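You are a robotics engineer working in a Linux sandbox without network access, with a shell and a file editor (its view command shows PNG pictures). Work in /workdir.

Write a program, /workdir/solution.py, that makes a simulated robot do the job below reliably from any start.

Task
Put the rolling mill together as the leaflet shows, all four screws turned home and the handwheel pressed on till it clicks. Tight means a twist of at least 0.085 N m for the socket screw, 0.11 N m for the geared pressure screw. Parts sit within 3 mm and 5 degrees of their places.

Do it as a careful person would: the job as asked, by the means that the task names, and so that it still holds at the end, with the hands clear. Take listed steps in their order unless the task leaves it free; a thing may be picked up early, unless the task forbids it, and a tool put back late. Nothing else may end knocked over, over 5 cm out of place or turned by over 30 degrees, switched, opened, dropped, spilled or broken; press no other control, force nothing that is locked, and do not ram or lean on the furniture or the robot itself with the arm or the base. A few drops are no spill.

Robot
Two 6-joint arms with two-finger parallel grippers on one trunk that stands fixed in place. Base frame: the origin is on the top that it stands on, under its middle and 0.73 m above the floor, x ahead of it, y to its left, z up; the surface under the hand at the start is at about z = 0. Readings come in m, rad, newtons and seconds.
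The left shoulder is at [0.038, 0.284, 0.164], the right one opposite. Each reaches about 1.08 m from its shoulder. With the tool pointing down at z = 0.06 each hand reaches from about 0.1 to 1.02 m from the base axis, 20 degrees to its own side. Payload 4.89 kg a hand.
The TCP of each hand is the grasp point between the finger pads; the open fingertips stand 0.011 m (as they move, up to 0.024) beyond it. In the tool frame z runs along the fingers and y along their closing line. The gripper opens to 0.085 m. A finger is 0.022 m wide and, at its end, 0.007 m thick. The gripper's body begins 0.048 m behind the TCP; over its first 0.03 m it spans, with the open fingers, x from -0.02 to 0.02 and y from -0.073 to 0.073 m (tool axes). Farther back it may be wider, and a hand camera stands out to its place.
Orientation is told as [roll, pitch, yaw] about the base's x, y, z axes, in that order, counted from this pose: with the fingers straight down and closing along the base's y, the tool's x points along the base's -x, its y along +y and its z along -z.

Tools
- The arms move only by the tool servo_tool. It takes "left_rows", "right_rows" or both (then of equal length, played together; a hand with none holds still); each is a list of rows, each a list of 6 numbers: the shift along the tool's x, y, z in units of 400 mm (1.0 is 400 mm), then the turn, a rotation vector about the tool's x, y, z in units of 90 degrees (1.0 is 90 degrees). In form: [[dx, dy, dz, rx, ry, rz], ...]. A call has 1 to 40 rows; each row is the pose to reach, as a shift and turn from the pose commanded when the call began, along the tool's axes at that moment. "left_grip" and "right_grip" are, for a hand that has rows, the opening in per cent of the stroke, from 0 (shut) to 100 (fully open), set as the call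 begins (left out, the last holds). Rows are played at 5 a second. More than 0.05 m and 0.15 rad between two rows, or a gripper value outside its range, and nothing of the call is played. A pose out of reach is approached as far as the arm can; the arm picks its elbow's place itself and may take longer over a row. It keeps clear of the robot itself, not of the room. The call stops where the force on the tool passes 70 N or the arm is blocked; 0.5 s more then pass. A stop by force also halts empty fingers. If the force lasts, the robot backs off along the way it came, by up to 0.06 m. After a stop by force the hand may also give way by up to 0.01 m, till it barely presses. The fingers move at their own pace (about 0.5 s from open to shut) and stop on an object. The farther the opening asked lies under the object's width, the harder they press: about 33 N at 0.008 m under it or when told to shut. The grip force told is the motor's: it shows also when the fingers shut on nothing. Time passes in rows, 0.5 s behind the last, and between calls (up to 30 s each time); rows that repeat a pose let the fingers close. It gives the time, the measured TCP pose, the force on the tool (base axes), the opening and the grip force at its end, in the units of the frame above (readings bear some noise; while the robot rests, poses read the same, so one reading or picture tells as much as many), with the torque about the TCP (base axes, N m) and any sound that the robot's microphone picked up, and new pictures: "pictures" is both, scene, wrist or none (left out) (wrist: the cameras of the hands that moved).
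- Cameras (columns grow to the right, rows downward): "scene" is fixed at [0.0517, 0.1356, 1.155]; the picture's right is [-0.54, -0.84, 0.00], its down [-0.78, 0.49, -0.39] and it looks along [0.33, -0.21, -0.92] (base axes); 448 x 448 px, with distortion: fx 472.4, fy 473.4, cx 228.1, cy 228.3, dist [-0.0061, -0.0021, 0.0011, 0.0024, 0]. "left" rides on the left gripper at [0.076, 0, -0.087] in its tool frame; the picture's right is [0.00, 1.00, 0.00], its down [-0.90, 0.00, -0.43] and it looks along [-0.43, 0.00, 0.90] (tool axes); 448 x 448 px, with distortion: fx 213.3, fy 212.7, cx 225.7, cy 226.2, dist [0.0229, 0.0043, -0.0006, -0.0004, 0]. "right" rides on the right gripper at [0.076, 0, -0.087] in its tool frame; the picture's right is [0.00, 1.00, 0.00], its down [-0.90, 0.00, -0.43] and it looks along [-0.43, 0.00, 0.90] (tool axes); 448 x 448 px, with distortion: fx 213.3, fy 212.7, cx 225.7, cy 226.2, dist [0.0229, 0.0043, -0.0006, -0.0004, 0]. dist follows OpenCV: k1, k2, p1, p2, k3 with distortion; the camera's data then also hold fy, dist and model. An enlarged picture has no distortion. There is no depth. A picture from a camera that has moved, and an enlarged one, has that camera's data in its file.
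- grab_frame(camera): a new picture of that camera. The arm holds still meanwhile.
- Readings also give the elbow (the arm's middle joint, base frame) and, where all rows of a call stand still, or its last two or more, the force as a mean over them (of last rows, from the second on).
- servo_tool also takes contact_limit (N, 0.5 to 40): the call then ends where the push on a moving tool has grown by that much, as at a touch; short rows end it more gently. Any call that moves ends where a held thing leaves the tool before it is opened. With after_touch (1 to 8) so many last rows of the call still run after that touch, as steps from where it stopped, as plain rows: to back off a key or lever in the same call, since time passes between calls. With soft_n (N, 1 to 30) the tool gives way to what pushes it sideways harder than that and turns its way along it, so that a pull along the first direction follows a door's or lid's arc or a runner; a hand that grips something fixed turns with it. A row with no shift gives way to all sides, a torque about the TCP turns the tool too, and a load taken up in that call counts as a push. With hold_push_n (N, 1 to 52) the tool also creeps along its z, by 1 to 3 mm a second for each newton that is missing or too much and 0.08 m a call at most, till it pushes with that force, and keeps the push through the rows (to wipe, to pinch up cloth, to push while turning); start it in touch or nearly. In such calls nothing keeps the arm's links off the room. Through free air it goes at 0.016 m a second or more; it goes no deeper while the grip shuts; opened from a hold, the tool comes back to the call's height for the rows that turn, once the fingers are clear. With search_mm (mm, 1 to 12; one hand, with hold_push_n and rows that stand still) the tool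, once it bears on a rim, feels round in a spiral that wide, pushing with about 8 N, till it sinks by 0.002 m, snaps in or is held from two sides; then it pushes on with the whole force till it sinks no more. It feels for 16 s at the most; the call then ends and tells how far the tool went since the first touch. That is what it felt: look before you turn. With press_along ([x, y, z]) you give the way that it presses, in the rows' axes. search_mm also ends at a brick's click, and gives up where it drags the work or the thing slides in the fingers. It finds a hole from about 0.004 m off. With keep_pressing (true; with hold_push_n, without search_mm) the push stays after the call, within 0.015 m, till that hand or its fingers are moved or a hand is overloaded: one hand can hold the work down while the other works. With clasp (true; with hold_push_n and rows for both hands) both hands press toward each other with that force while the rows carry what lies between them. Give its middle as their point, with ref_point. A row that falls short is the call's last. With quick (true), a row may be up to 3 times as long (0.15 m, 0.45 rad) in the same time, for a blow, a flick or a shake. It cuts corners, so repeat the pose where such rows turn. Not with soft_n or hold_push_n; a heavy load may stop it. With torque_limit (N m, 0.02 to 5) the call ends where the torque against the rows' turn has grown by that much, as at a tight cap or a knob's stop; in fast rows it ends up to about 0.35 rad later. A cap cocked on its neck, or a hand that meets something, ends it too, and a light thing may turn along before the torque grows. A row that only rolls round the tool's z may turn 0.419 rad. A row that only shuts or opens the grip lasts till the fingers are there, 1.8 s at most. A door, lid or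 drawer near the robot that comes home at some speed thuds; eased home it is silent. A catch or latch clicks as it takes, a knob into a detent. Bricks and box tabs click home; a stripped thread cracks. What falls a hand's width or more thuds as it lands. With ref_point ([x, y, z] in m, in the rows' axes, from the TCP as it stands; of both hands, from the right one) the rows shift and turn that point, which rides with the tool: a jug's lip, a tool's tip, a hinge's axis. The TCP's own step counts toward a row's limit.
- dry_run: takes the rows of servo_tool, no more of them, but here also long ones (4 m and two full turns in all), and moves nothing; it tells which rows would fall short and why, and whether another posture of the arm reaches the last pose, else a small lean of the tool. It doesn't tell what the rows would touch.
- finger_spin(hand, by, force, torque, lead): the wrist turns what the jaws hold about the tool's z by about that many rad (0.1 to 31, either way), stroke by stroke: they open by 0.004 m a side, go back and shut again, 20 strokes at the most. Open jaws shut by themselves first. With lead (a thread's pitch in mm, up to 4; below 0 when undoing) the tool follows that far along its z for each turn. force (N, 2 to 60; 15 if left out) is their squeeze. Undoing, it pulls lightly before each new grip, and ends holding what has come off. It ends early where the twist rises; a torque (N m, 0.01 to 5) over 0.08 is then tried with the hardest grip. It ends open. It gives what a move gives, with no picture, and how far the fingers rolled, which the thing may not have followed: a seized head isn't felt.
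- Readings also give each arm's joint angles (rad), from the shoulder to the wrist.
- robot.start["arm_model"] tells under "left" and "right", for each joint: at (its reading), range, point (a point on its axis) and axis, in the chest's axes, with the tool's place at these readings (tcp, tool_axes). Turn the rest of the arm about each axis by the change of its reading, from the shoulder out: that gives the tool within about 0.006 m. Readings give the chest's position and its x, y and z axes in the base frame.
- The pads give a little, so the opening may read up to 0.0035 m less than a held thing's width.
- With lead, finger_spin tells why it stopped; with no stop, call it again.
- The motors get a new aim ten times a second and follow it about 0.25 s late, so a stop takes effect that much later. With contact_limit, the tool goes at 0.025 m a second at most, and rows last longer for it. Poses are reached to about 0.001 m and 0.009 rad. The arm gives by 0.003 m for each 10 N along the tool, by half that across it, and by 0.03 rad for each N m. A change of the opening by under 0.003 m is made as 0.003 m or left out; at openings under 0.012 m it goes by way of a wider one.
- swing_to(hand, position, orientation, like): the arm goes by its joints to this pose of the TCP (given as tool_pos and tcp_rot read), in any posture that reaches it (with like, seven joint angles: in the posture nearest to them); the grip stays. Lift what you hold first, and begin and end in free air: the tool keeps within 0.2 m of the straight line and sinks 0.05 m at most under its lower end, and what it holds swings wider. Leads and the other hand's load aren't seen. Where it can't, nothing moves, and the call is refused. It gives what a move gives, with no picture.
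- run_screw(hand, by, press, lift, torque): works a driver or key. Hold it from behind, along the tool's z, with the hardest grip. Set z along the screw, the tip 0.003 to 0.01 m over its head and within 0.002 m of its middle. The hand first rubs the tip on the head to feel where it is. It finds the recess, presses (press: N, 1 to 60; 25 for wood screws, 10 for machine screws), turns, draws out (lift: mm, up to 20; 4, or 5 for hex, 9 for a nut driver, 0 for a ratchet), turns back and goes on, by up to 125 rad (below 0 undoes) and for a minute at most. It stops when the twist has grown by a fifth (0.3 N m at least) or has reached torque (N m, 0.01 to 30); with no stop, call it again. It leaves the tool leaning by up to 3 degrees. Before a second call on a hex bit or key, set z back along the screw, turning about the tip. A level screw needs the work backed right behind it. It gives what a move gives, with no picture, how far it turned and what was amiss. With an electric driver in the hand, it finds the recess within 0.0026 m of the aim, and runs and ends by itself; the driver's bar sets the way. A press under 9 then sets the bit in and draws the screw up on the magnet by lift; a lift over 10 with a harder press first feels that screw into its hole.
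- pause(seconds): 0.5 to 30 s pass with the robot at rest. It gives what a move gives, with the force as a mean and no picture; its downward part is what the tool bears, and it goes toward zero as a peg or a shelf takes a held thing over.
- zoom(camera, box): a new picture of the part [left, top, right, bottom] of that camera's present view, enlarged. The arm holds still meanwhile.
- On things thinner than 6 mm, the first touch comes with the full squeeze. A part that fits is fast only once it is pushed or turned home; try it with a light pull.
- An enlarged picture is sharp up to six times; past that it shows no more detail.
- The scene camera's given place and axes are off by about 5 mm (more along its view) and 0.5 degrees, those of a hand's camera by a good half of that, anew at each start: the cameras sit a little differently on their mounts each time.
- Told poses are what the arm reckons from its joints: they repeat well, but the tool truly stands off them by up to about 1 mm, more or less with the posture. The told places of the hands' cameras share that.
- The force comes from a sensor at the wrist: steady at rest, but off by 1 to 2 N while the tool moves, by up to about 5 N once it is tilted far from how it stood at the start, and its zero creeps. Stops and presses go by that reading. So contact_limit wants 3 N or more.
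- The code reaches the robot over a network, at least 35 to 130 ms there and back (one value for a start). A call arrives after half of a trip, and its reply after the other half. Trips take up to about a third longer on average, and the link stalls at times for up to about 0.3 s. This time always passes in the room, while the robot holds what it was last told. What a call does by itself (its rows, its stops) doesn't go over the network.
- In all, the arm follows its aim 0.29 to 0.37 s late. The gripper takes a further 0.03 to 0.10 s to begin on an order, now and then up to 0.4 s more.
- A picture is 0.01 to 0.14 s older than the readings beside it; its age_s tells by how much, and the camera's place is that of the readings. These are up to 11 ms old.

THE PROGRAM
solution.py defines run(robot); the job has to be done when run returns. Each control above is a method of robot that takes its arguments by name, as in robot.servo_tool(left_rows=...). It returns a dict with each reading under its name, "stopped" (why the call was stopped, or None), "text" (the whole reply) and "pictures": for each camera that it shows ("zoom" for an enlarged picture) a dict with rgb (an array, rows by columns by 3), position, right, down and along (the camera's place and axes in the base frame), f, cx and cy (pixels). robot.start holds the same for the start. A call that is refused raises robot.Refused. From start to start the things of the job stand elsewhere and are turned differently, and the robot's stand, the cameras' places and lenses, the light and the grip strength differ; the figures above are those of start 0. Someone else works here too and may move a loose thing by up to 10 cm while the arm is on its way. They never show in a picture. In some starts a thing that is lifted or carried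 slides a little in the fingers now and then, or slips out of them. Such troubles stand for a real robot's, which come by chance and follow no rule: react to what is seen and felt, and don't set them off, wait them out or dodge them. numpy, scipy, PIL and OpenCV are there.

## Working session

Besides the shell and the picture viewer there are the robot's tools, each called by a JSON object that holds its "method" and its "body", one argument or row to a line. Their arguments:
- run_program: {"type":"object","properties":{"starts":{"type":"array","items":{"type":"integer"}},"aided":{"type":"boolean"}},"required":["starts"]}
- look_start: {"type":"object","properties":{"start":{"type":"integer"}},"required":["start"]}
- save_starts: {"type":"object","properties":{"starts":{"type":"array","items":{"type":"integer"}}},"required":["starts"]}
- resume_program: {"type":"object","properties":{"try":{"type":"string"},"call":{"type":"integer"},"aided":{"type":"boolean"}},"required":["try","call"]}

Start 0 reads:
t: 0.0
left_tool_pos: [0.5196, 0.2115, 0.3369]
left_tcp_rot: [0.0, -0.002, 0.0]
left_ft_force: [0.0, 0.0, 0.0]
left_torque: [0.0, 0.0, 0.0]
left_width: 0.0852
left_grasp_force: 0.1
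left_joint angles: [0.157, -0.014, 0.0, 1.609, 1.599, 1.571, 0.157]
left_elbow: [0.053, 0.4141, 0.5888]
right_tool_pos: [0.6608, -0.3829, 0.309]
right_tcp_rot: [0.002, 0.0, -0.005]
right_ft_force: [0.0, 0.0, 0.0]
right_torque: [0.0, 0.0, 0.0]
right_width: 0.0852
right_grasp_force: 0.1
right_joint angles: [-0.164, 0.227, 0.0, 1.412, 1.639, 1.569, -0.159]
right_elbow: [0.155, -0.429, 0.5779]
chest position: [0.0001, 0.0002, 0.1639]
chest axes: [[1.0, 0.0, 0.0], [0.0, 1.0, 0.0], [0.0, 0.0, 1.0]]
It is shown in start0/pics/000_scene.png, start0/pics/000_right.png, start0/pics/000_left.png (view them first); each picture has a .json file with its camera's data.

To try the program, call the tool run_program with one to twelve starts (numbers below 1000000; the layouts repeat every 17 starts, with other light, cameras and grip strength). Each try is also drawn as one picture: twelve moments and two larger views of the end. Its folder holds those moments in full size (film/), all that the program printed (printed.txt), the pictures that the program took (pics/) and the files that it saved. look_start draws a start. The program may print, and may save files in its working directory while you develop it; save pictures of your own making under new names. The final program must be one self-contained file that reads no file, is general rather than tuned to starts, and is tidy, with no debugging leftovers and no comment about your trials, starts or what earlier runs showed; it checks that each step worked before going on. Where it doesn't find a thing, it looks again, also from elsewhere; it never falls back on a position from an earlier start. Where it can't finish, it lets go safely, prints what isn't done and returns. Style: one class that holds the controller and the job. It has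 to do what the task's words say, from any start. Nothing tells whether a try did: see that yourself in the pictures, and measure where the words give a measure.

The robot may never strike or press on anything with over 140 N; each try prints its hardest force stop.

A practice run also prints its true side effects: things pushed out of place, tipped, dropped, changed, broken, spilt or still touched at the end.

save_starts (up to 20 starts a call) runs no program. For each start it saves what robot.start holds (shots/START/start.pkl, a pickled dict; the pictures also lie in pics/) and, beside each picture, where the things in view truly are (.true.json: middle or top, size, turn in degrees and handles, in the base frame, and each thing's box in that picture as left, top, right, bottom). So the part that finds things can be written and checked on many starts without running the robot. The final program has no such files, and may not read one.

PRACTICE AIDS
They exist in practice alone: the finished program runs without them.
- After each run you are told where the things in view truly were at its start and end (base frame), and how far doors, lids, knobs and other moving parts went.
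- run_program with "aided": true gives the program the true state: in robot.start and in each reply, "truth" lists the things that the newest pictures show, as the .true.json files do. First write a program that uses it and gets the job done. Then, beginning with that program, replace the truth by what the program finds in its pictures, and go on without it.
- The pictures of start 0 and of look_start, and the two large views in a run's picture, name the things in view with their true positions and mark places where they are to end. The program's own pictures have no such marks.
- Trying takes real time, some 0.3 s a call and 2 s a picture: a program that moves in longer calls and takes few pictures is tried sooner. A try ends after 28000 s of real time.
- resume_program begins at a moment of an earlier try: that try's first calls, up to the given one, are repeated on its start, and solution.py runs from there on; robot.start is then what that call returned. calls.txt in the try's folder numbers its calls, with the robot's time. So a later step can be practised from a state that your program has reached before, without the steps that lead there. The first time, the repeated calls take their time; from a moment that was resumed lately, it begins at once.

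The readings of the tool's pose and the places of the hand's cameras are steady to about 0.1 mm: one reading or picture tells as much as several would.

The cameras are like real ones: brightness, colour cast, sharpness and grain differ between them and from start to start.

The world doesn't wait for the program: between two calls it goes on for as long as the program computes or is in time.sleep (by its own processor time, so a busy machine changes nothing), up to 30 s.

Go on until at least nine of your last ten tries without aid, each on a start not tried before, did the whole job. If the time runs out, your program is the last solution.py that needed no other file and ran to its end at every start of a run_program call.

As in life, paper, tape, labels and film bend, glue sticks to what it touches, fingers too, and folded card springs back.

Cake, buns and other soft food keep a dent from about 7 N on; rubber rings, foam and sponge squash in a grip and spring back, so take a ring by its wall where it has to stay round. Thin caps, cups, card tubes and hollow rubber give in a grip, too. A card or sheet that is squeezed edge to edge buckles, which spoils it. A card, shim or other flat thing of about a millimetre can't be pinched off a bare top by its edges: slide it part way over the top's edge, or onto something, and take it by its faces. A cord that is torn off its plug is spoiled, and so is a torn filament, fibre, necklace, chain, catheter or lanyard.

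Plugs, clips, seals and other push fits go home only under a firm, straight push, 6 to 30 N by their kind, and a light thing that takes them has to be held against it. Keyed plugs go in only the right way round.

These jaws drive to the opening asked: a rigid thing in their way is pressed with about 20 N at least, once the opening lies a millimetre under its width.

```bash
cd /workdir; ls -laR . | head -50; nproc; free -g; python3 -c "import sys, numpy, scipy, cv2, PIL; print(sys.version, numpy.__version__, scipy.__version__, cv2.__version__)"
```

```text
.:
total 16
drwxr-xr-x  4 agent agent 4096 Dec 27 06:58 .
drwxr-xr-x 22 root  root  4096 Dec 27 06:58 ..
drwxr-xr-x  2 agent agent 4096 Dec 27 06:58 pics
drwxr-xr-x  3 agent agent 4096 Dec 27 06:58 start0

./pics:
total 8
drwxr-xr-x 2 agent agent 4096 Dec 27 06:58 .
drwxr-xr-x 4 agent agent 4096 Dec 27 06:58 ..

./start0:
total 12
drwxr-xr-x 3 agent agent 4096 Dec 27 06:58 .
drwxr-xr-x 4 agent agent 4096 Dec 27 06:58 ..
drwxr-xr-x 2 agent agent 4096 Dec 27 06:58 pics

./start0/pics:
total 868
drwxr-xr-x 2 agent agent   4096 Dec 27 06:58 .
drwxr-xr-x 3 agent agent   4096 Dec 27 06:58 ..
-rw-r--r-- 1 agent agent    272 Jan  1  1970 000_left.json
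-rw-r--r-- 1 agent agent 315803 Jan  1  1970 000_left.png
-rw-r--r-- 1 agent agent    275 Jan  1  1970 000_right.json
-rw-r--r-- 1 agent agent 231511 Jan  1  1970 000_right.png
-rw-r--r-- 1 agent agent    277 Jan  1  1970 000_scene.json
-rw-r--r-- 1 agent agent 312895 Jan  1  1970 000_scene.png
2
               total        used        free      shared  buff/cache   available
Mem:               3           0           3           0           0           3
Swap:              0           0           0
3.13.15 (main, Aug  5 2026, 12:25:43) [GCC 15.3.0] 2.3.5 1.16.1 4.12.0
```

View /workdir/start0/pics/000_scene.png

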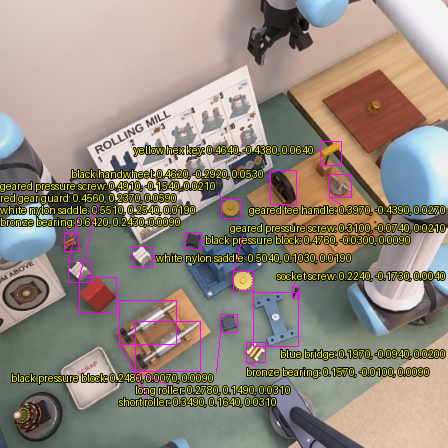

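View /workdir/start0/pics/000_right.png

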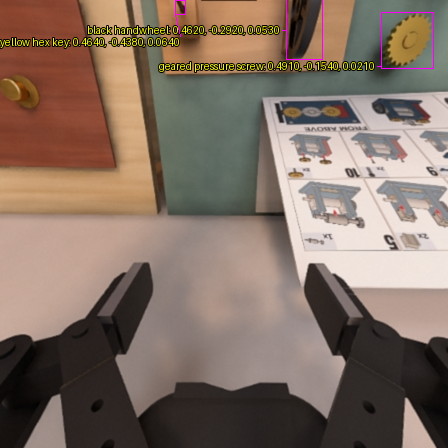

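View /workdir/start0/pics/000_left.png

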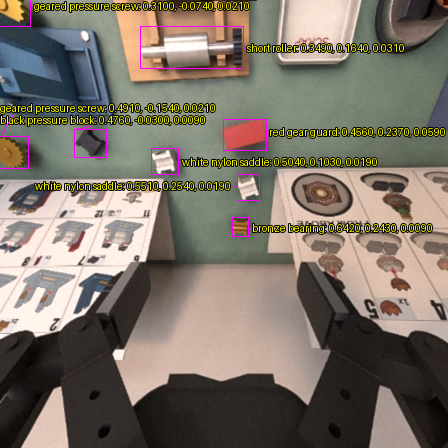

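{"method": "save_starts", "body": {
  "starts": [0,1,2,3,4,5,6,7,8,9,10,11,12,13,14,15,16]
}}

```text
shots/0: start.pkl, pics/000_scene.true.json, pics/000_right.true.json, pics/000_left.true.json
shots/1: start.pkl, pics/000_scene.true.json, pics/000_right.true.json, pics/000_left.true.json
shots/2: start.pkl, pics/000_scene.true.json, pics/000_right.true.json, pics/000_left.true.json
shots/3: start.pkl, pics/000_scene.true.json, pics/000_right.true.json, pics/000_left.true.json
shots/4: start.pkl, pics/000_scene.true.json, pics/000_right.true.json, pics/000_left.true.json
shots/5: start.pkl, pics/000_scene.true.json, pics/000_right.true.json, pics/000_left.true.json
shots/6: start.pkl, pics/000_scene.true.json, pics/000_right.true.json, pics/000_left.true.json
shots/7: start.pkl, pics/000_scene.true.json, pics/000_right.true.json, pics/000_left.true.json
shots/8: start.pkl, pics/000_scene.true.json, pics/000_right.true.json, pics/000_left.true.json
shots/9: start.pkl, pics/000_scene.true.json, pics/000_right.true.json, pics/000_left.true.json
shots/10: start.pkl, pics/000_scene.true.json, pics/000_right.true.json, pics/000_left.true.json
shots/11: start.pkl, pics/000_scene.true.json, pics/000_right.true.json, pics/000_left.true.json
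shots/12: start.pkl, pics/000_scene.true.json, pics/000_right.true.json, pics/000_left.true.json
shots/13: start.pkl, pics/000_scene.true.json, pics/000_right.true.json, pics/000_left.true.json
shots/14: start.pkl, pics/000_scene.true.json, pics/000_right.true.json, pics/000_left.true.json
shots/15: start.pkl, pics/000_scene.true.json, pics/000_right.true.json, pics/000_left.true.json
shots/16: start.pkl, pics/000_scene.true.json, pics/000_right.true.json, pics/000_left.true.json
```

```bash
cd /workdir; cat start0/pics/*.json; ls -R shots | head -30
```

```text
{"position": [0.4432, 0.2109, 0.4235], "right": [-0.0005, 1.0, 0.0011], "down": [0.9024, -0.0, 0.4309], "along": [0.4309, 0.0012, -0.9024], "f": 213.3, "cx": 225.7, "cy": 226.2, "fy": 212.7, "dist": [0.0229, 0.0043, -0.0006, -0.0004, 0], "model": "radial", "age_s": 0.021}{"position": [0.5841, -0.3828, 0.3955], "right": [0.0044, 1.0, 0.0031], "down": [0.9033, -0.0053, 0.4288], "along": [0.4288, 0.0009, -0.9034], "f": 213.3, "cx": 225.7, "cy": 226.2, "fy": 212.7, "dist": [0.0229, 0.0043, -0.0006, -0.0004, 0], "model": "radial", "age_s": 0.024}{"position": [0.0517, 0.1356, 1.155], "right": [-0.5365, -0.8439, 0.0], "down": [-0.7777, 0.4944, -0.3884], "along": [0.3278, -0.2084, -0.9215], "f": 472.4, "cx": 228.1, "cy": 228.3, "fy": 473.4, "dist": [-0.0061, -0.0021, 0.0011, 0.0024, 0], "model": "radial", "age_s": 0.025}shots:
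0
1
10
11
12
13
14
15
16
2
3
4
5
6
7
8
9

shots/0:
pics
start.pkl

shots/0/pics:
000_left.json
000_left.png
000_left.true.json
000_right.json
000_right.png
000_right.true.json
```

```bash
cd /workdir; cat shots/0/pics/000_scene.true.json; echo; python3 -c "
import pickle
d=pickle.load(open('shots/0/start.pkl','rb'))
for k,v in d.items():
    if k=='pictures':
        for c,p in v.items(): print(c,{kk:(vv.shape if kk=='rgb' else vv) for kk,vv in p.items()})
    else: print(k,':',v)
"
```

```text
{"time_s": 0.0, "things": [{"name": "bronze bearing", "centre": [0.157, -0.01, 0.009], "size": [0.031, 0.034, 0.018], "yaw": -71.0, "tilt": 0, "foot_top_z": [0.0, 0.018], "box": [246, 342, 265, 362]}, {"name": "bronze bearing", "centre": [0.642, 0.243, 0.009], "size": [0.031, 0.034, 0.018], "yaw": 86.0, "tilt": 0, "foot_top_z": [0.0, 0.018], "box": [64, 233, 78, 251]}, {"name": "white nylon saddle", "centre": [0.504, 0.103, 0.019], "size": [0.031, 0.034, 0.037], "yaw": -78.0, "tilt": 0, "foot_top_z": [0.0, 0.037], "box": [132, 246, 152, 267]}, {"name": "white nylon saddle", "centre": [0.551, 0.254, 0.019], "size": [0.031, 0.034, 0.037], "yaw": 110.0, "tilt": 0, "foot_top_z": [0.0, 0.037], "box": [68, 261, 91, 282]}, {"name": "black pressure block", "centre": [0.248, 0.007, 0.009], "size": [0.031, 0.034, 0.018], "yaw": 166.0, "tilt": 0, "foot_top_z": [0.0, 0.018], "box": [220, 314, 237, 332]}, {"name": "black pressure block", "centre": [0.476, -0.03, 0.009], "size": [0.031, 0.034, 0.018], "yaw": -135.0, "tilt": 0, "foot_top_z": [0.0, 0.018], "box": [185, 232, 201, 249]}, {"name": "long roller", "centre": [0.278, 0.149, 0.031], "size": [0.036, 0.036, 0.164], "yaw": -177.0, "tilt": 90, "foot_top_z": [0.011, 0.051], "box": [135, 321, 200, 371]}, {"name": "short roller", "centre": [0.349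, 0.164, 0.031], "size": [0.036, 0.036, 0.143], "yaw": -177.0, "tilt": 90, "foot_top_z": [0.011, 0.051], "box": [119, 300, 176, 344]}, {"name": "red gear guard", "centre": [0.456, 0.237, 0.059], "size": [0.026, 0.054, 0.118], "yaw": 13.0, "tilt": 0, "foot_top_z": [0.0, 0.118], "box": [79, 277, 116, 313]}, {"name": "blue bridge", "centre": [0.197, -0.094, 0.02], "size": [0.112, 0.072, 0.04], "yaw": 166.0, "tilt": 0, "foot_top_z": [0.0, 0.04], "box": [253, 292, 298, 346]}, {"name": "geared tee handle", "centre": [0.397, -0.439, 0.027], "size": [0.07, 0.045, 0.042], "yaw": -169.0, "tilt": 0, "foot_top_z": [0.006, 0.048], "box": [329, 174, 351, 197]}, {"name": "socket screw", "centre": [0.224, -0.173, 0.004], "size": [0.01, 0.01, 0.026], "yaw": -175.0, "tilt": 83, "foot_top_z": [-0.004, 0.011], "box": [292, 287, 299, 298]}, {"name": "geared pressure screw", "centre": [0.31, -0.074, 0.021], "size": [0.045, 0.045, 0.042], "yaw": -76.0, "tilt": 0, "foot_top_z": [0.0, 0.042], "box": [233, 271, 253, 291]}, {"name": "geared pressure screw", "centre": [0.491, -0.154, 0.021], "size": [0.045, 0.045, 0.042], "yaw": 51.0, "tilt": 0, "foot_top_z": [0.0, 0.042], "box": [221, 199, 240, 218]}, {"name": "black handwheel", "centre": [0.462, -0.292, 0.053], "size": [0.094, 0.094, 0.02], "yaw": 1.0, "tilt": 90, "foot_top_z": [0.004, 0.102], "box": [270, 170, 296, 204]}, {"name": "yellow hex key", "centre": [0.464, -0.438, 0.064], "size": [0.056, 0.016, 0.111], "yaw": -89.0, "tilt": 2, "foot_top_z": [0.007, 0.12], "box": [320, 141, 341, 165]}]}
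stopped : None
text : t: 0.0
left_tool_pos: [0.5196, 0.2115, 0.3369]
left_tcp_rot: [0.0, -0.002, 0.0]
left_ft_force: [0.0, 0.0, 0.0]
left_torque: [0.0, 0.0, 0.0]
left_width: 0.0852
left_grasp_force: 0.1
left_joint angles: [0.157, -0.014, 0.0, 1.609, 1.599, 1.571, 0.157]
left_elbow: [0.053, 0.4141, 0.5888]
right_tool_pos: [0.6608, -0.3829, 0.309]
right_tcp_rot: [0.002, 0.0, -0.005]
right_ft_force: [0.0, 0.0, 0.0]
right_torque: [0.0, 0.0, 0.0]
right_width: 0.0852
right_grasp_force: 0.1
right_joint angles: [-0.164, 0.227, 0.0, 1.412, 1.639, 1.569, -0.159]
right_elbow: [0.155, -0.429, 0.5779]
chest position: [0.0001, 0.0002, 0.1639]
chest axes: [[1.0, 0.0, 0.0], [0.0, 1.0, 0.0], [0.0, 0.0, 1.0]]
t : 0.0
left_tool_pos : [0.5196, 0.2115, 0.3369]
left_tcp_rot : [0.0, -0.002, 0.0]
left_ft_force : [0.0, 0.0, 0.0]
left_torque : [0.0, 0.0, 0.0]
left_width : 0.0852
left_grasp_force : 0.1
left_joint angles : [0.157, -0.014, 0.0, 1.609, 1.599, 1.571, 0.157]
left_elbow : [0.053, 0.4141, 0.5888]
right_tool_pos : [0.6608, -0.3829, 0.309]
right_tcp_rot : [0.002, 0.0, -0.005]
right_ft_force : [0.0, 0.0, 0.0]
right_torque : [0.0, 0.0, 0.0]
right_width : 0.0852
right_grasp_force : 0.1
right_joint angles : [-0.164, 0.227, 0.0, 1.412, 1.639, 1.569, -0.159]
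right_elbow : [0.155, -0.429, 0.5779]
chest position : [0.0001, 0.0002, 0.1639]
chest axes : [[1.0, 0.0, 0.0], [0.0, 1.0, 0.0], [0.0, 0.0, 1.0]]
scene {'position': array([0.0517, 0.1356, 1.155 ]), 'right': array([-0.5365, -0.8439,  0.    ]), 'down': array([-0.7777,  0.4944, -0.3884]), 'along': array([ 0.3278, -0.2084, -0.9215]), 'f': 472.4, 'cx': 228.1, 'cy': 228.3, 'fy': 473.4, 'dist': array([-0.0061, -0.0021,  0.0011,  0.0024,  0.    ]), 'model': 'radial', 'age_s': 0.025, 'rgb': (448, 448, 3)}
right {'position': array([ 0.5841, -0.3828,  0.3955]), 'right': array([0.0044, 1.    , 0.0031]), 'down': array([ 0.9033, -0.0053,  0.4288]), 'along': array([ 4.288e-01,  9.000e-04, -9.034e-01]), 'f': 213.3, 'cx': 225.7, 'cy': 226.2, 'fy': 212.7, 'dist': array([ 0.0229,  0.0043, -0.0006, -0.0004,  0.    ]), 'model': 'radial', 'age_s': 0.024, 'rgb': (448, 448, 3)}
left {'position': array([0.4432, 0.2109, 0.4235]), 'right': array([-5.0e-04,  1.0e+00,  1.1e-03]), 'down': array([ 0.9024, -0.    ,  0.4309]), 'along': array([ 0.4309,  0.0012, -0.9024]), 'f': 213.3, 'cx': 225.7, 'cy': 226.2, 'fy': 212.7, 'dist': array([ 0.0229,  0.0043, -0.0006, -0.0004,  0.    ]), 'model': 'radial', 'age_s': 0.021, 'rgb': (448, 448, 3)}
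arm_model : {'left': {'at': [0.15708, -0.01309, 0.0, 1.60972, 1.5982, 1.5708, 0.15725], 'range': [[-2.96706, 2.96706], [-1.65806, 1.95477], [0.0, 0.0], [0.03491, 2.86234], [-1.15192, 4.76475], [-2.96706, 2.96706], [-3.05433, 3.05433]], 'point': [[0.06, 0.42, 0.0], [0.0384, 0.2837, 0.0], [0.0384, 0.2837, 0.0], [0.0534, 0.414, 0.425], [0.4404, 0.3526, 0.4149], [0.4206, 0.2272, 0.4149], [0.5195, 0.2115, 0.315]], 'axis': [[0.0, 0.0, -1.0], [0.1565, 0.9877, 0.0], [0.0, 0.0, 0.0], [0.1565, 0.9877, 0.0], [-0.1565, -0.9877, 0.0], [0.9877, -0.1565, 0.0017], [-0.0016, 0.0002, 1.0]], 'slides': [False, False, False, False, False, False, False], 'tcp': [0.5197, 0.2115, 0.173], 'tool_axes': [[-1.0, -0.0002, -0.0016], [-0.0002, 1.0, -0.0002], [0.0016, -0.0002, -1.0]]}, 'right': {'at': [-0.16354, 0.22689, 0.0, 1.41267, 1.63886, 1.5694, -0.15882], 'range': [[-2.96706, 2.96706], [-1.65806, 1.95477], [0.0, 0.0], [0.03491, 2.86234], [-1.15192, 4.76475], [-2.96706, 2.96706], [-3.05433, 3.05433]], 'point': [[0.06, -0.42, 0.0], [0.0825, -0.2838, 0.0], [0.0825, -0.2838, 0.0], [0.1554, -0.4286, 0.4141], [0.5413, -0.4923, 0.3872], [0.562, -0.367, 0.3872], [0.6606, -0.3831, 0.2872]], 'axis': [[0.0, 0.0, 1.0], [0.1627, 0.9867, 0.0], [0.0, 0.0, 0.0], [0.1627, 0.9867, 0.0], [-0.1627, -0.9867, 0.0], [-0.9867, 0.1627, 0.0006], [-0.0004, 0.0015, -1.0]], 'slides': [False, False, False, False, False, False, False], 'tcp': [0.6606, -0.3829, 0.1451], 'tool_axes': [[-1.0, 0.0046, 0.0004], [0.0046, 1.0, 0.0014], [-0.0004, 0.0015, -1.0]]}}
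```

```bash
cd /workdir; mkdir -p tools v; cat > tools/mont.py <<'E'
import sys
from PIL import Image
def mont(files,out,cols,scale=1.0):
    ims=[Image.open(f).convert('RGB') for f in files]
    w=int(max(i.width for i in ims)*scale);h=int(max(i.height for i in ims)*scale)
    rows=(len(ims)+cols-1)//cols
    M=Image.new('RGB',(w*cols,h*rows))
    for k,i in enumerate(ims):
        M.paste(i.resize((int(i.width*scale),int(i.height*scale)),Image.LANCZOS),((k%cols)*w,(k//cols)*h))
    M.save(out)
if __name__=='__main__':
    mont(sys.argv[4:],sys.argv[1],int(sys.argv[2]),float(sys.argv[3]))
E
python3 tools/mont.py v/a.png 3 1.2 $(for i in 0 1 2 3 4 5 6 7 8; do echo shots/$i/pics/000_scene.png; done); python3 tools/mont.py v/b.png 3 1.2 $(for i in 9 10 11 12 13 14 15 16; do echo shots/$i/pics/000_scene.png; done)
```

```text
(no output)
```

View /workdir/v/a.png

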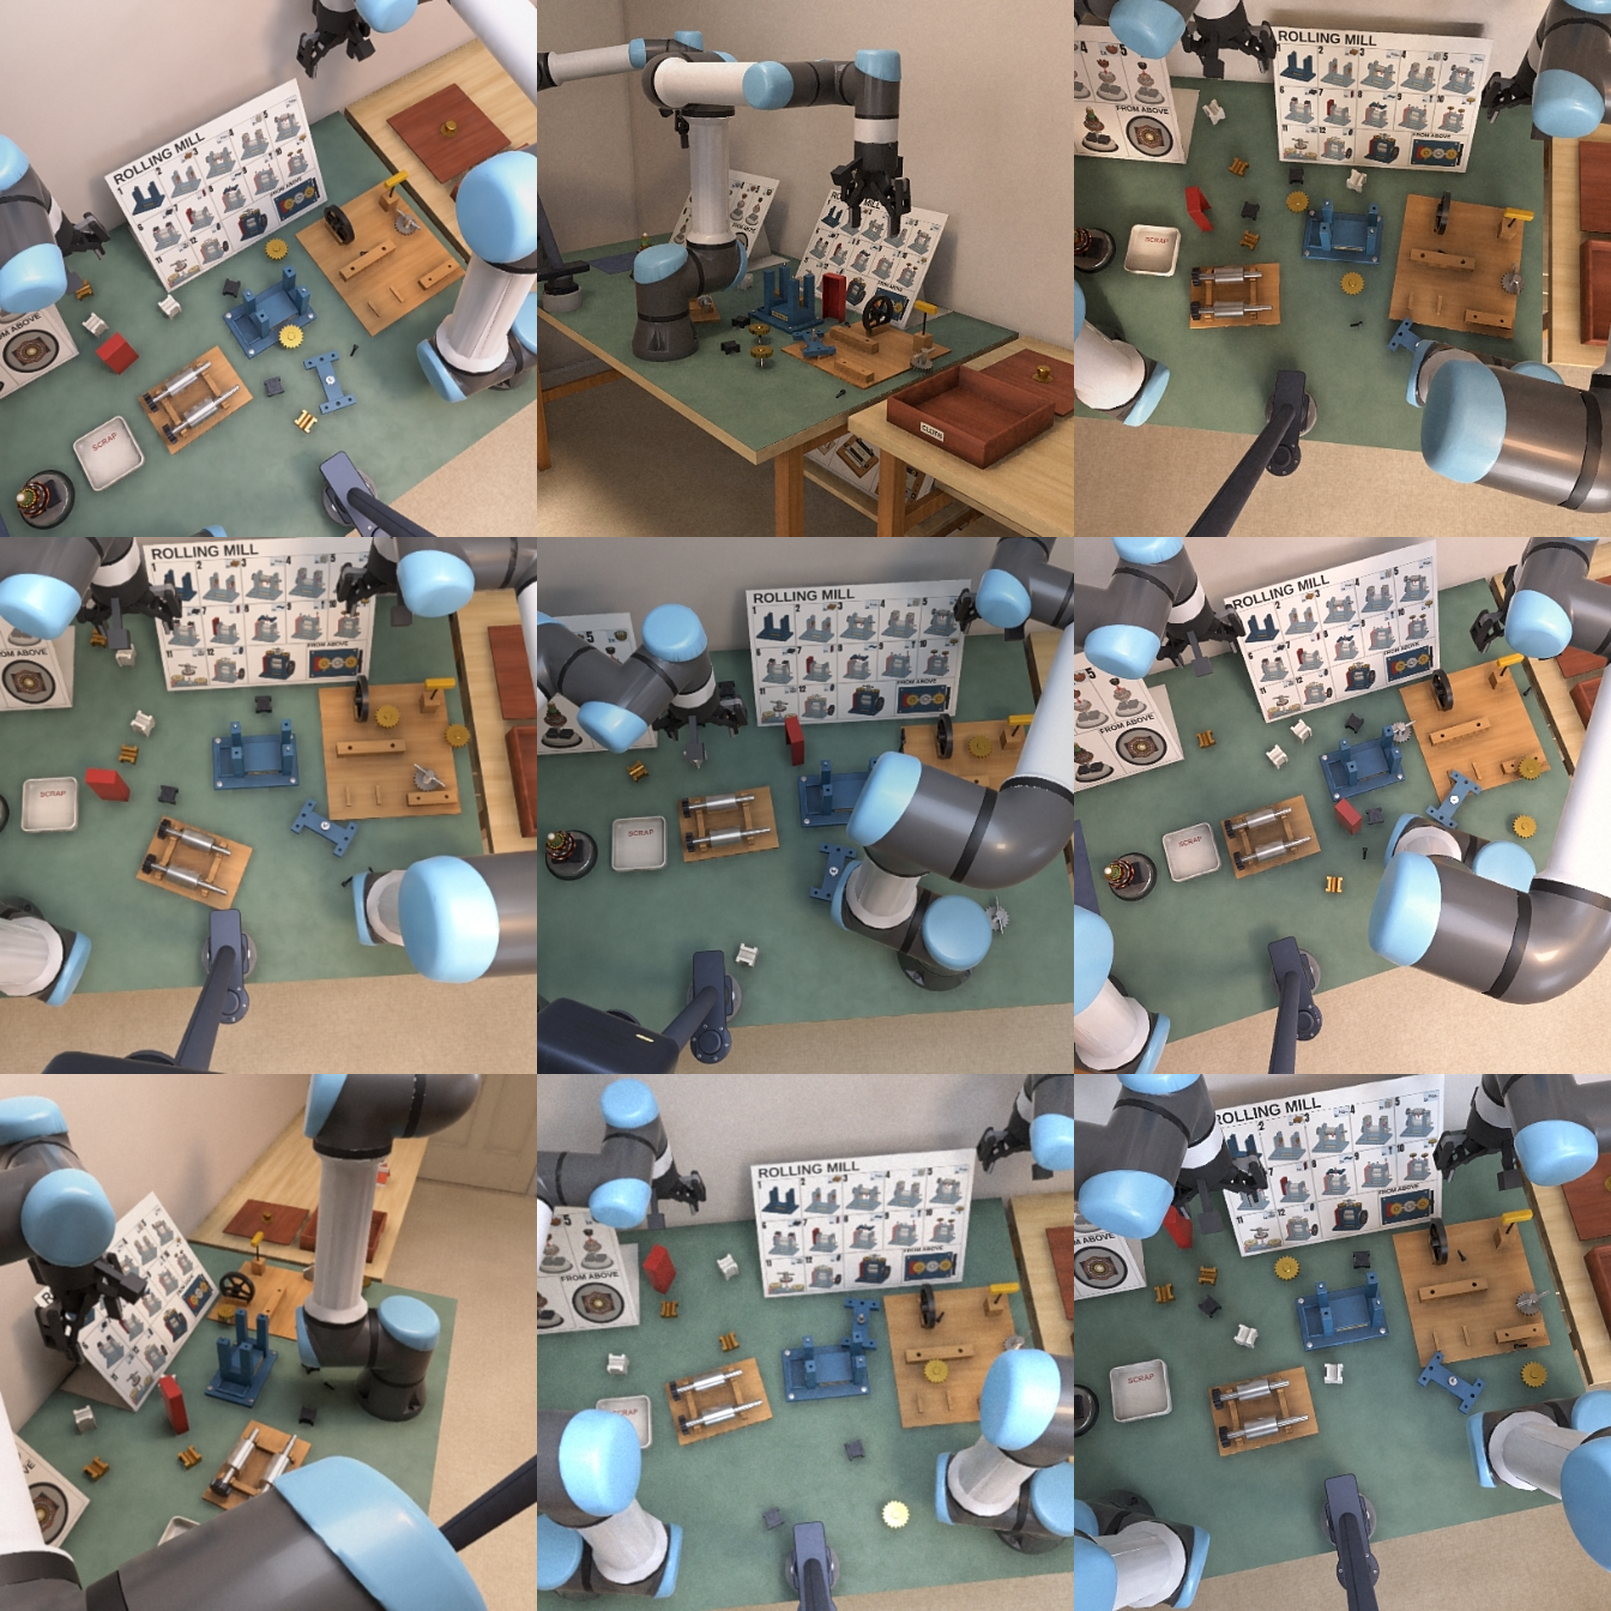

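View /workdir/v/b.png

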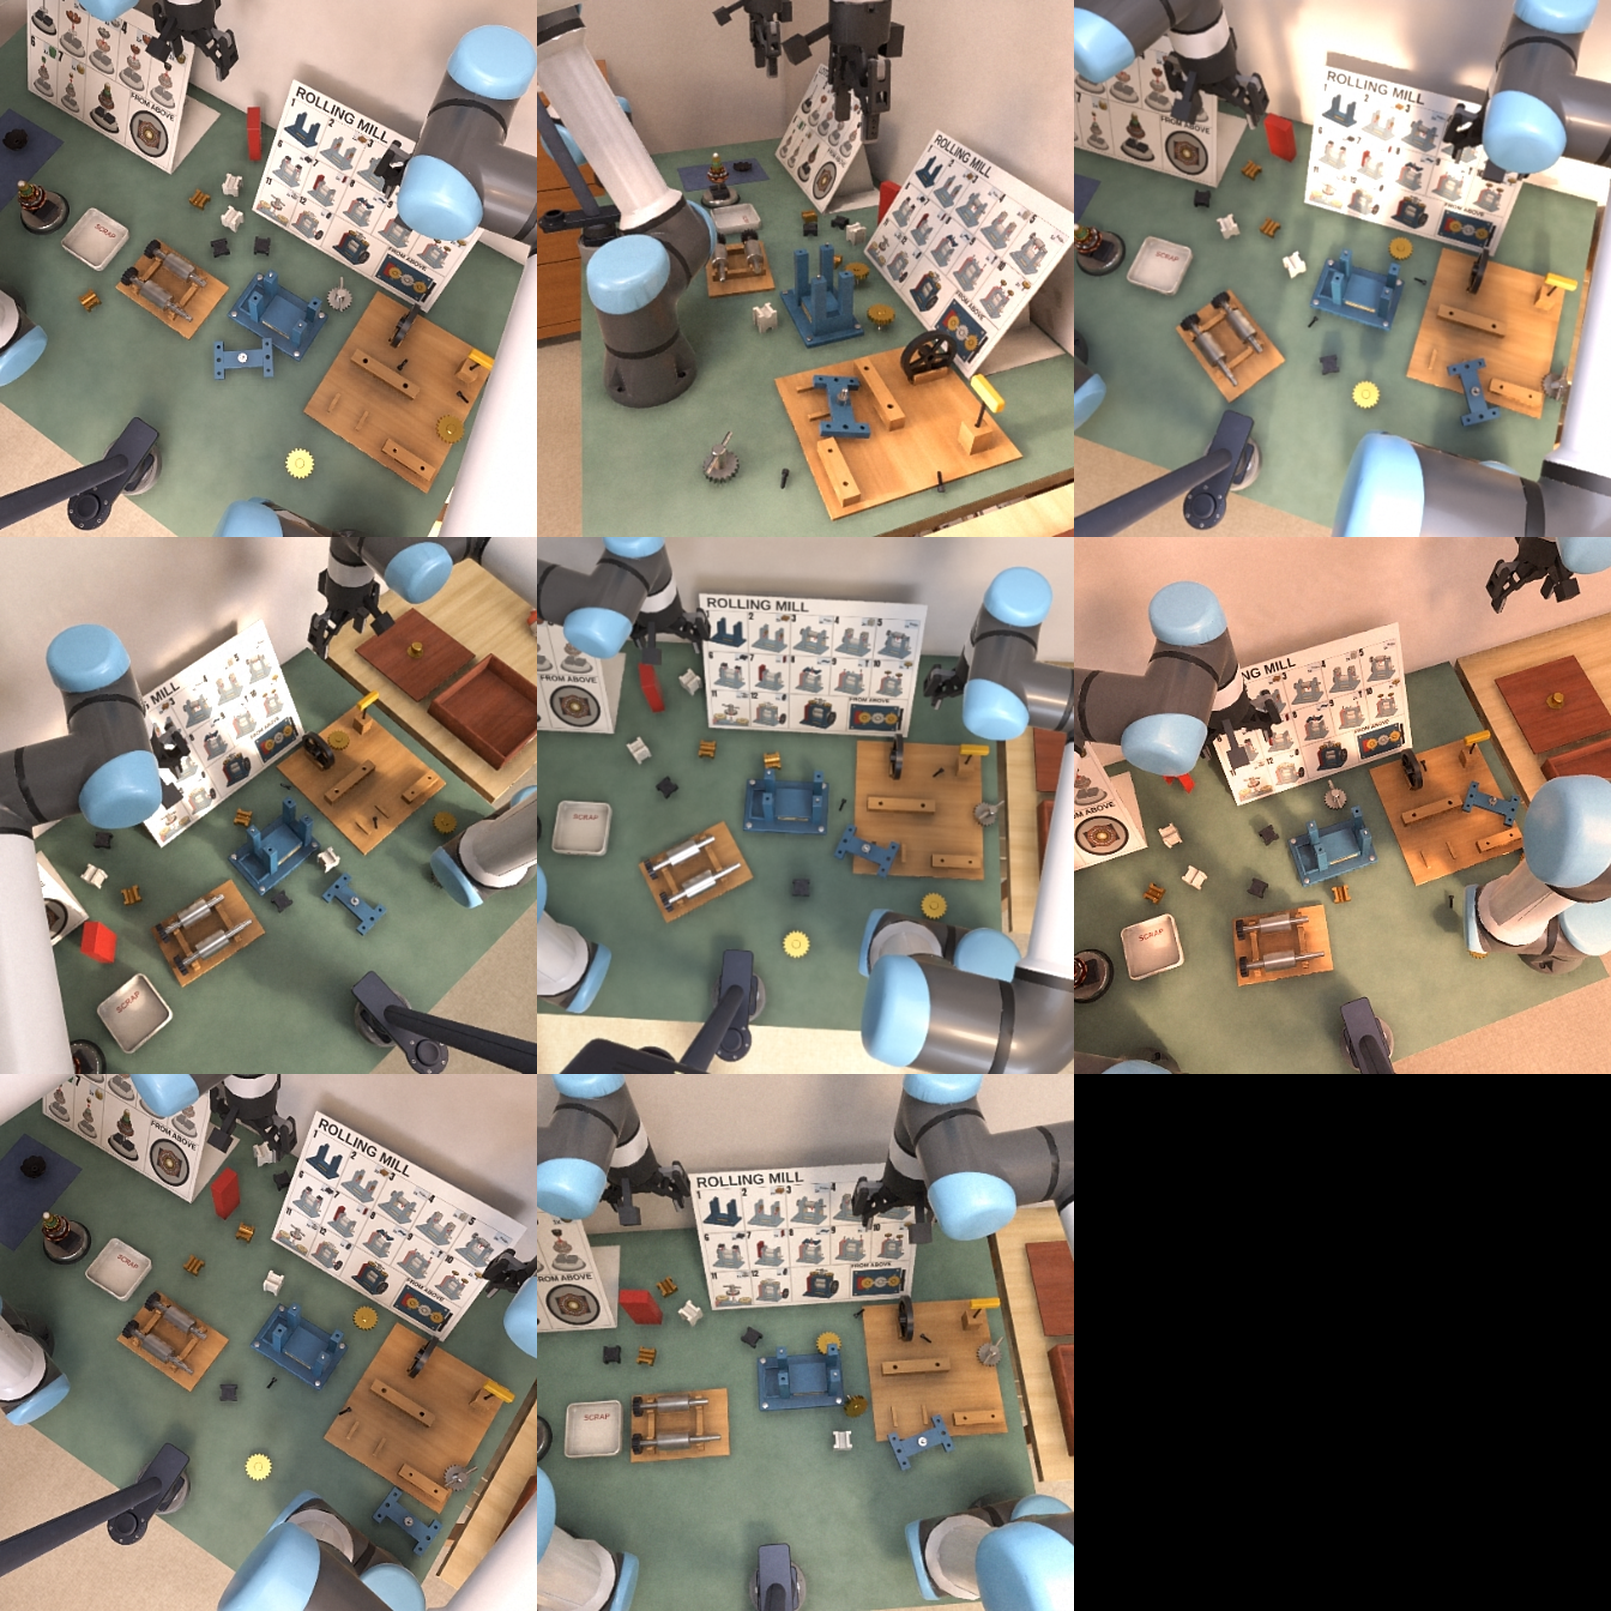

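```bash
cd /workdir; cat > solution.py <<'E'
from PIL import Image
def run(robot):
    n=0
    # leaflet approx box in start 13's scene picture
    x0,y0,x1,y1=135,55,325,165
    for j in range(2):
        for i in range(4):
            l=x0+i*45; t=y0+j*50
            r=robot.zoom(camera='scene',box=[l,t,l+62,t+62])
            p=r['pictures']['zoom']
            print(r['text'][:300], {k:v for k,v in p.items() if k!='rgb'}, p['rgb'].shape)
E
```

```text
(no output)
```

{"method": "run_program", "body": {
  "starts": [13]
}}

```text
start 13: the program ran to its end; ended at 1 s after 8 calls; force stops 0; side effects: none; picture: runs/002_start13/film.png
truly, at the start (base frame, m): bronze bearing middle [0.473, -0.03, 0.009], turned 102.0 degrees; bronze bearing middle [0.493, 0.108, 0.009], turned 87.0 degrees; white nylon saddle middle [0.642, 0.157, 0.019], turned 138.0 degrees; white nylon saddle middle [0.479, 0.247, 0.019], turned 129.0 degrees; black pressure block middle [0.212, -0.104, 0.009], turned 2.0 degrees; black pressure block middle [0.405, 0.183, 0.009], turned 48.0 degrees; long roller middle [0.205, 0.088, 0.031], turned -148.0 degrees; short roller middle [0.261, 0.135, 0.031], turned -148.0 degrees; red gear guard middle [0.604, 0.227, 0.059], turned 104.0 degrees; blue bridge middle [0.291, -0.228, 0.032], turned -113.0 degrees; geared tee handle middle [0.382, -0.472, 0.026], turned 129.0 degrees; socket screw middle [0.388, -0.179, 0.004], turned 159.0 degrees; socket screw middle [0.467, -0.374, 0.01], turned 65.0 degrees; geared pressure screw middle [0.184, -0.36, 0.021], turned -147.0 degrees; geared pressure screw middle [0.097, -0.101, 0.021], turned 136.0 degrees; black handwheel middle [0.481, -0.28, 0.053], turned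 0.0 degrees
truly, at the end (base frame, m): bronze bearing middle [0.473, -0.03, 0.009], turned 102.0 degrees; bronze bearing middle [0.493, 0.108, 0.009], turned 87.0 degrees; white nylon saddle middle [0.642, 0.157, 0.019], turned 138.0 degrees; white nylon saddle middle [0.479, 0.247, 0.019], turned 129.0 degrees; black pressure block middle [0.212, -0.104, 0.009], turned 2.0 degrees; black pressure block middle [0.405, 0.183, 0.009], turned 48.0 degrees; long roller middle [0.205, 0.088, 0.031], turned -148.0 degrees; short roller middle [0.261, 0.135, 0.031], turned -148.0 degrees; red gear guard middle [0.604, 0.227, 0.059], turned 104.0 degrees; blue bridge middle [0.291, -0.228, 0.032], turned -113.0 degrees; geared tee handle middle [0.382, -0.472, 0.026], turned 129.0 degrees; socket screw middle [0.388, -0.179, 0.004], turned 159.0 degrees; socket screw middle [0.467, -0.374, 0.01], turned 65.0 degrees; geared pressure screw middle [0.184, -0.36, 0.021], turned -147.0 degrees; geared pressure screw middle [0.097, -0.101, 0.021], turned 136.0 degrees; black handwheel middle [0.481, -0.28, 0.053], turned 0.0 degrees
7.20 times; it has an f, cx and cy of its own {'position': array([-0.0726, -0.1229,  1.4078]), 'right': array([ 0.051 , -0.9987,  0.    ]), 'down': array([-0.9496, -0.0485, -0.3096]), 'along': array([ 0.3092,  0.0158, -0.9509]), 'f': 4305.3, 'cx': 672.5, 'cy': 1248.0, 'age_s': 0.067} (448, 448, 3)
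7.21 times; it has an f, cx and cy of its own {'position': array([-0.0726, -0.1229,  1.4078]), 'right': array([ 0.051 , -0.9987,  0.    ]), 'down': array([-0.9496, -0.0485, -0.3096]), 'along': array([ 0.3092,  0.0158, -0.9509]), 'f': 4311.0, 'cx': 348.0, 'cy': 1248.7, 'age_s': 0.084} (448, 448, 3)
7.22 times; it has an f, cx and cy of its own {'position': array([-0.0726, -0.1229,  1.4078]), 'right': array([ 0.051 , -0.9987,  0.    ]), 'down': array([-0.9496, -0.0485, -0.3096]), 'along': array([ 0.3092,  0.0158, -0.9509]), 'f': 4316.7, 'cx': 23.1, 'cy': 1249.7, 'age_s': 0.112} (448, 448, 3)
7.23 times; it has an f, cx and cy of its own {'position': array([-0.0726, -0.1229,  1.4078]), 'right': array([ 0.051 , -0.9987,  0.    ]), 'down': array([-0.9496, -0.0485, -0.3096]), 'along': array([ 0.3092,  0.0158, -0.9509]), 'f': 4322.5, 'cx': -301.9, 'cy': 1250.9, 'age_s': 0.082} (448, 448, 3)
7.20 times; it has an f, cx and cy of its own {'position': array([-0.0726, -0.1229,  1.4078]), 'right': array([ 0.051 , -0.9987,  0.    ]), 'down': array([-0.9496, -0.0485, -0.3096]), 'along': array([ 0.3092,  0.0158, -0.9509]), 'f': 4305.3, 'cx': 671.9, 'cy': 887.6, 'age_s': 0.1} (448, 448, 3)
7.22 times; it has an f, cx and cy of its own {'position': array([-0.0726, -0.1229,  1.4078]), 'right': array([ 0.051 , -0.9987,  0.    ]), 'down': array([-0.9496, -0.0485, -0.3096]), 'along': array([ 0.3092,  0.0158, -0.9509]), 'f': 4316.7, 'cx': 347.8, 'cy': 889.0, 'age_s': 0.09} (448, 448, 3)
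7.23 times; it has an f, cx and cy of its own {'position': array([-0.0726, -0.1229,  1.4078]), 'right': array([ 0.051 , -0.9987,  0.    ]), 'down': array([-0.9496, -0.0485, -0.3096]), 'along': array([ 0.3092,  0.0158, -0.9509]), 'f': 4322.5, 'cx': 22.5, 'cy': 889.9, 'age_s': 0.098} (448, 448, 3)
7.24 times; it has an f, cx and cy of its own {'position': array([-0.0726, -0.1229,  1.4078]), 'right': array([ 0.051 , -0.9987,  0.    ]), 'down': array([-0.9496, -0.0485, -0.3096]), 'along': array([ 0.3092,  0.0158, -0.9509]), 'f': 4328.2, 'cx': -303.0, 'cy': 890.5, 'age_s': 0.049} (448, 448, 3)
```

```bash
cd /workdir; ls runs/002_start13 runs/002_start13/*; python3 tools/mont.py v/a.png 4 1 runs/002_start13/pics/*zoom*.png
```

```text
runs/002_start13/calls.txt
runs/002_start13/film.png
runs/002_start13/printed.txt
runs/002_start13/solution.py

runs/002_start13:
calls.txt
film
film.png
pics
printed.txt
solution.py

runs/002_start13/film:
00_0s.png
01_0s.png
02_0s.png
03_0s.png
04_0s.png
05_0s.png
06_1s.png
07_1s.png
08_1s.png
09_1s.png
10_1s.png
11_1s.png

runs/002_start13/pics:
000_left.json
000_left.png
000_right.json
000_right.png
000_scene.json
000_scene.png
001_zoom.json
001_zoom.png
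002_zoom.json
002_zoom.png
003_zoom.json
003_zoom.png
004_zoom.json
004_zoom.png
005_zoom.json
005_zoom.png
006_zoom.json
006_zoom.png
007_zoom.json
007_zoom.png
008_zoom.json
008_zoom.png
```

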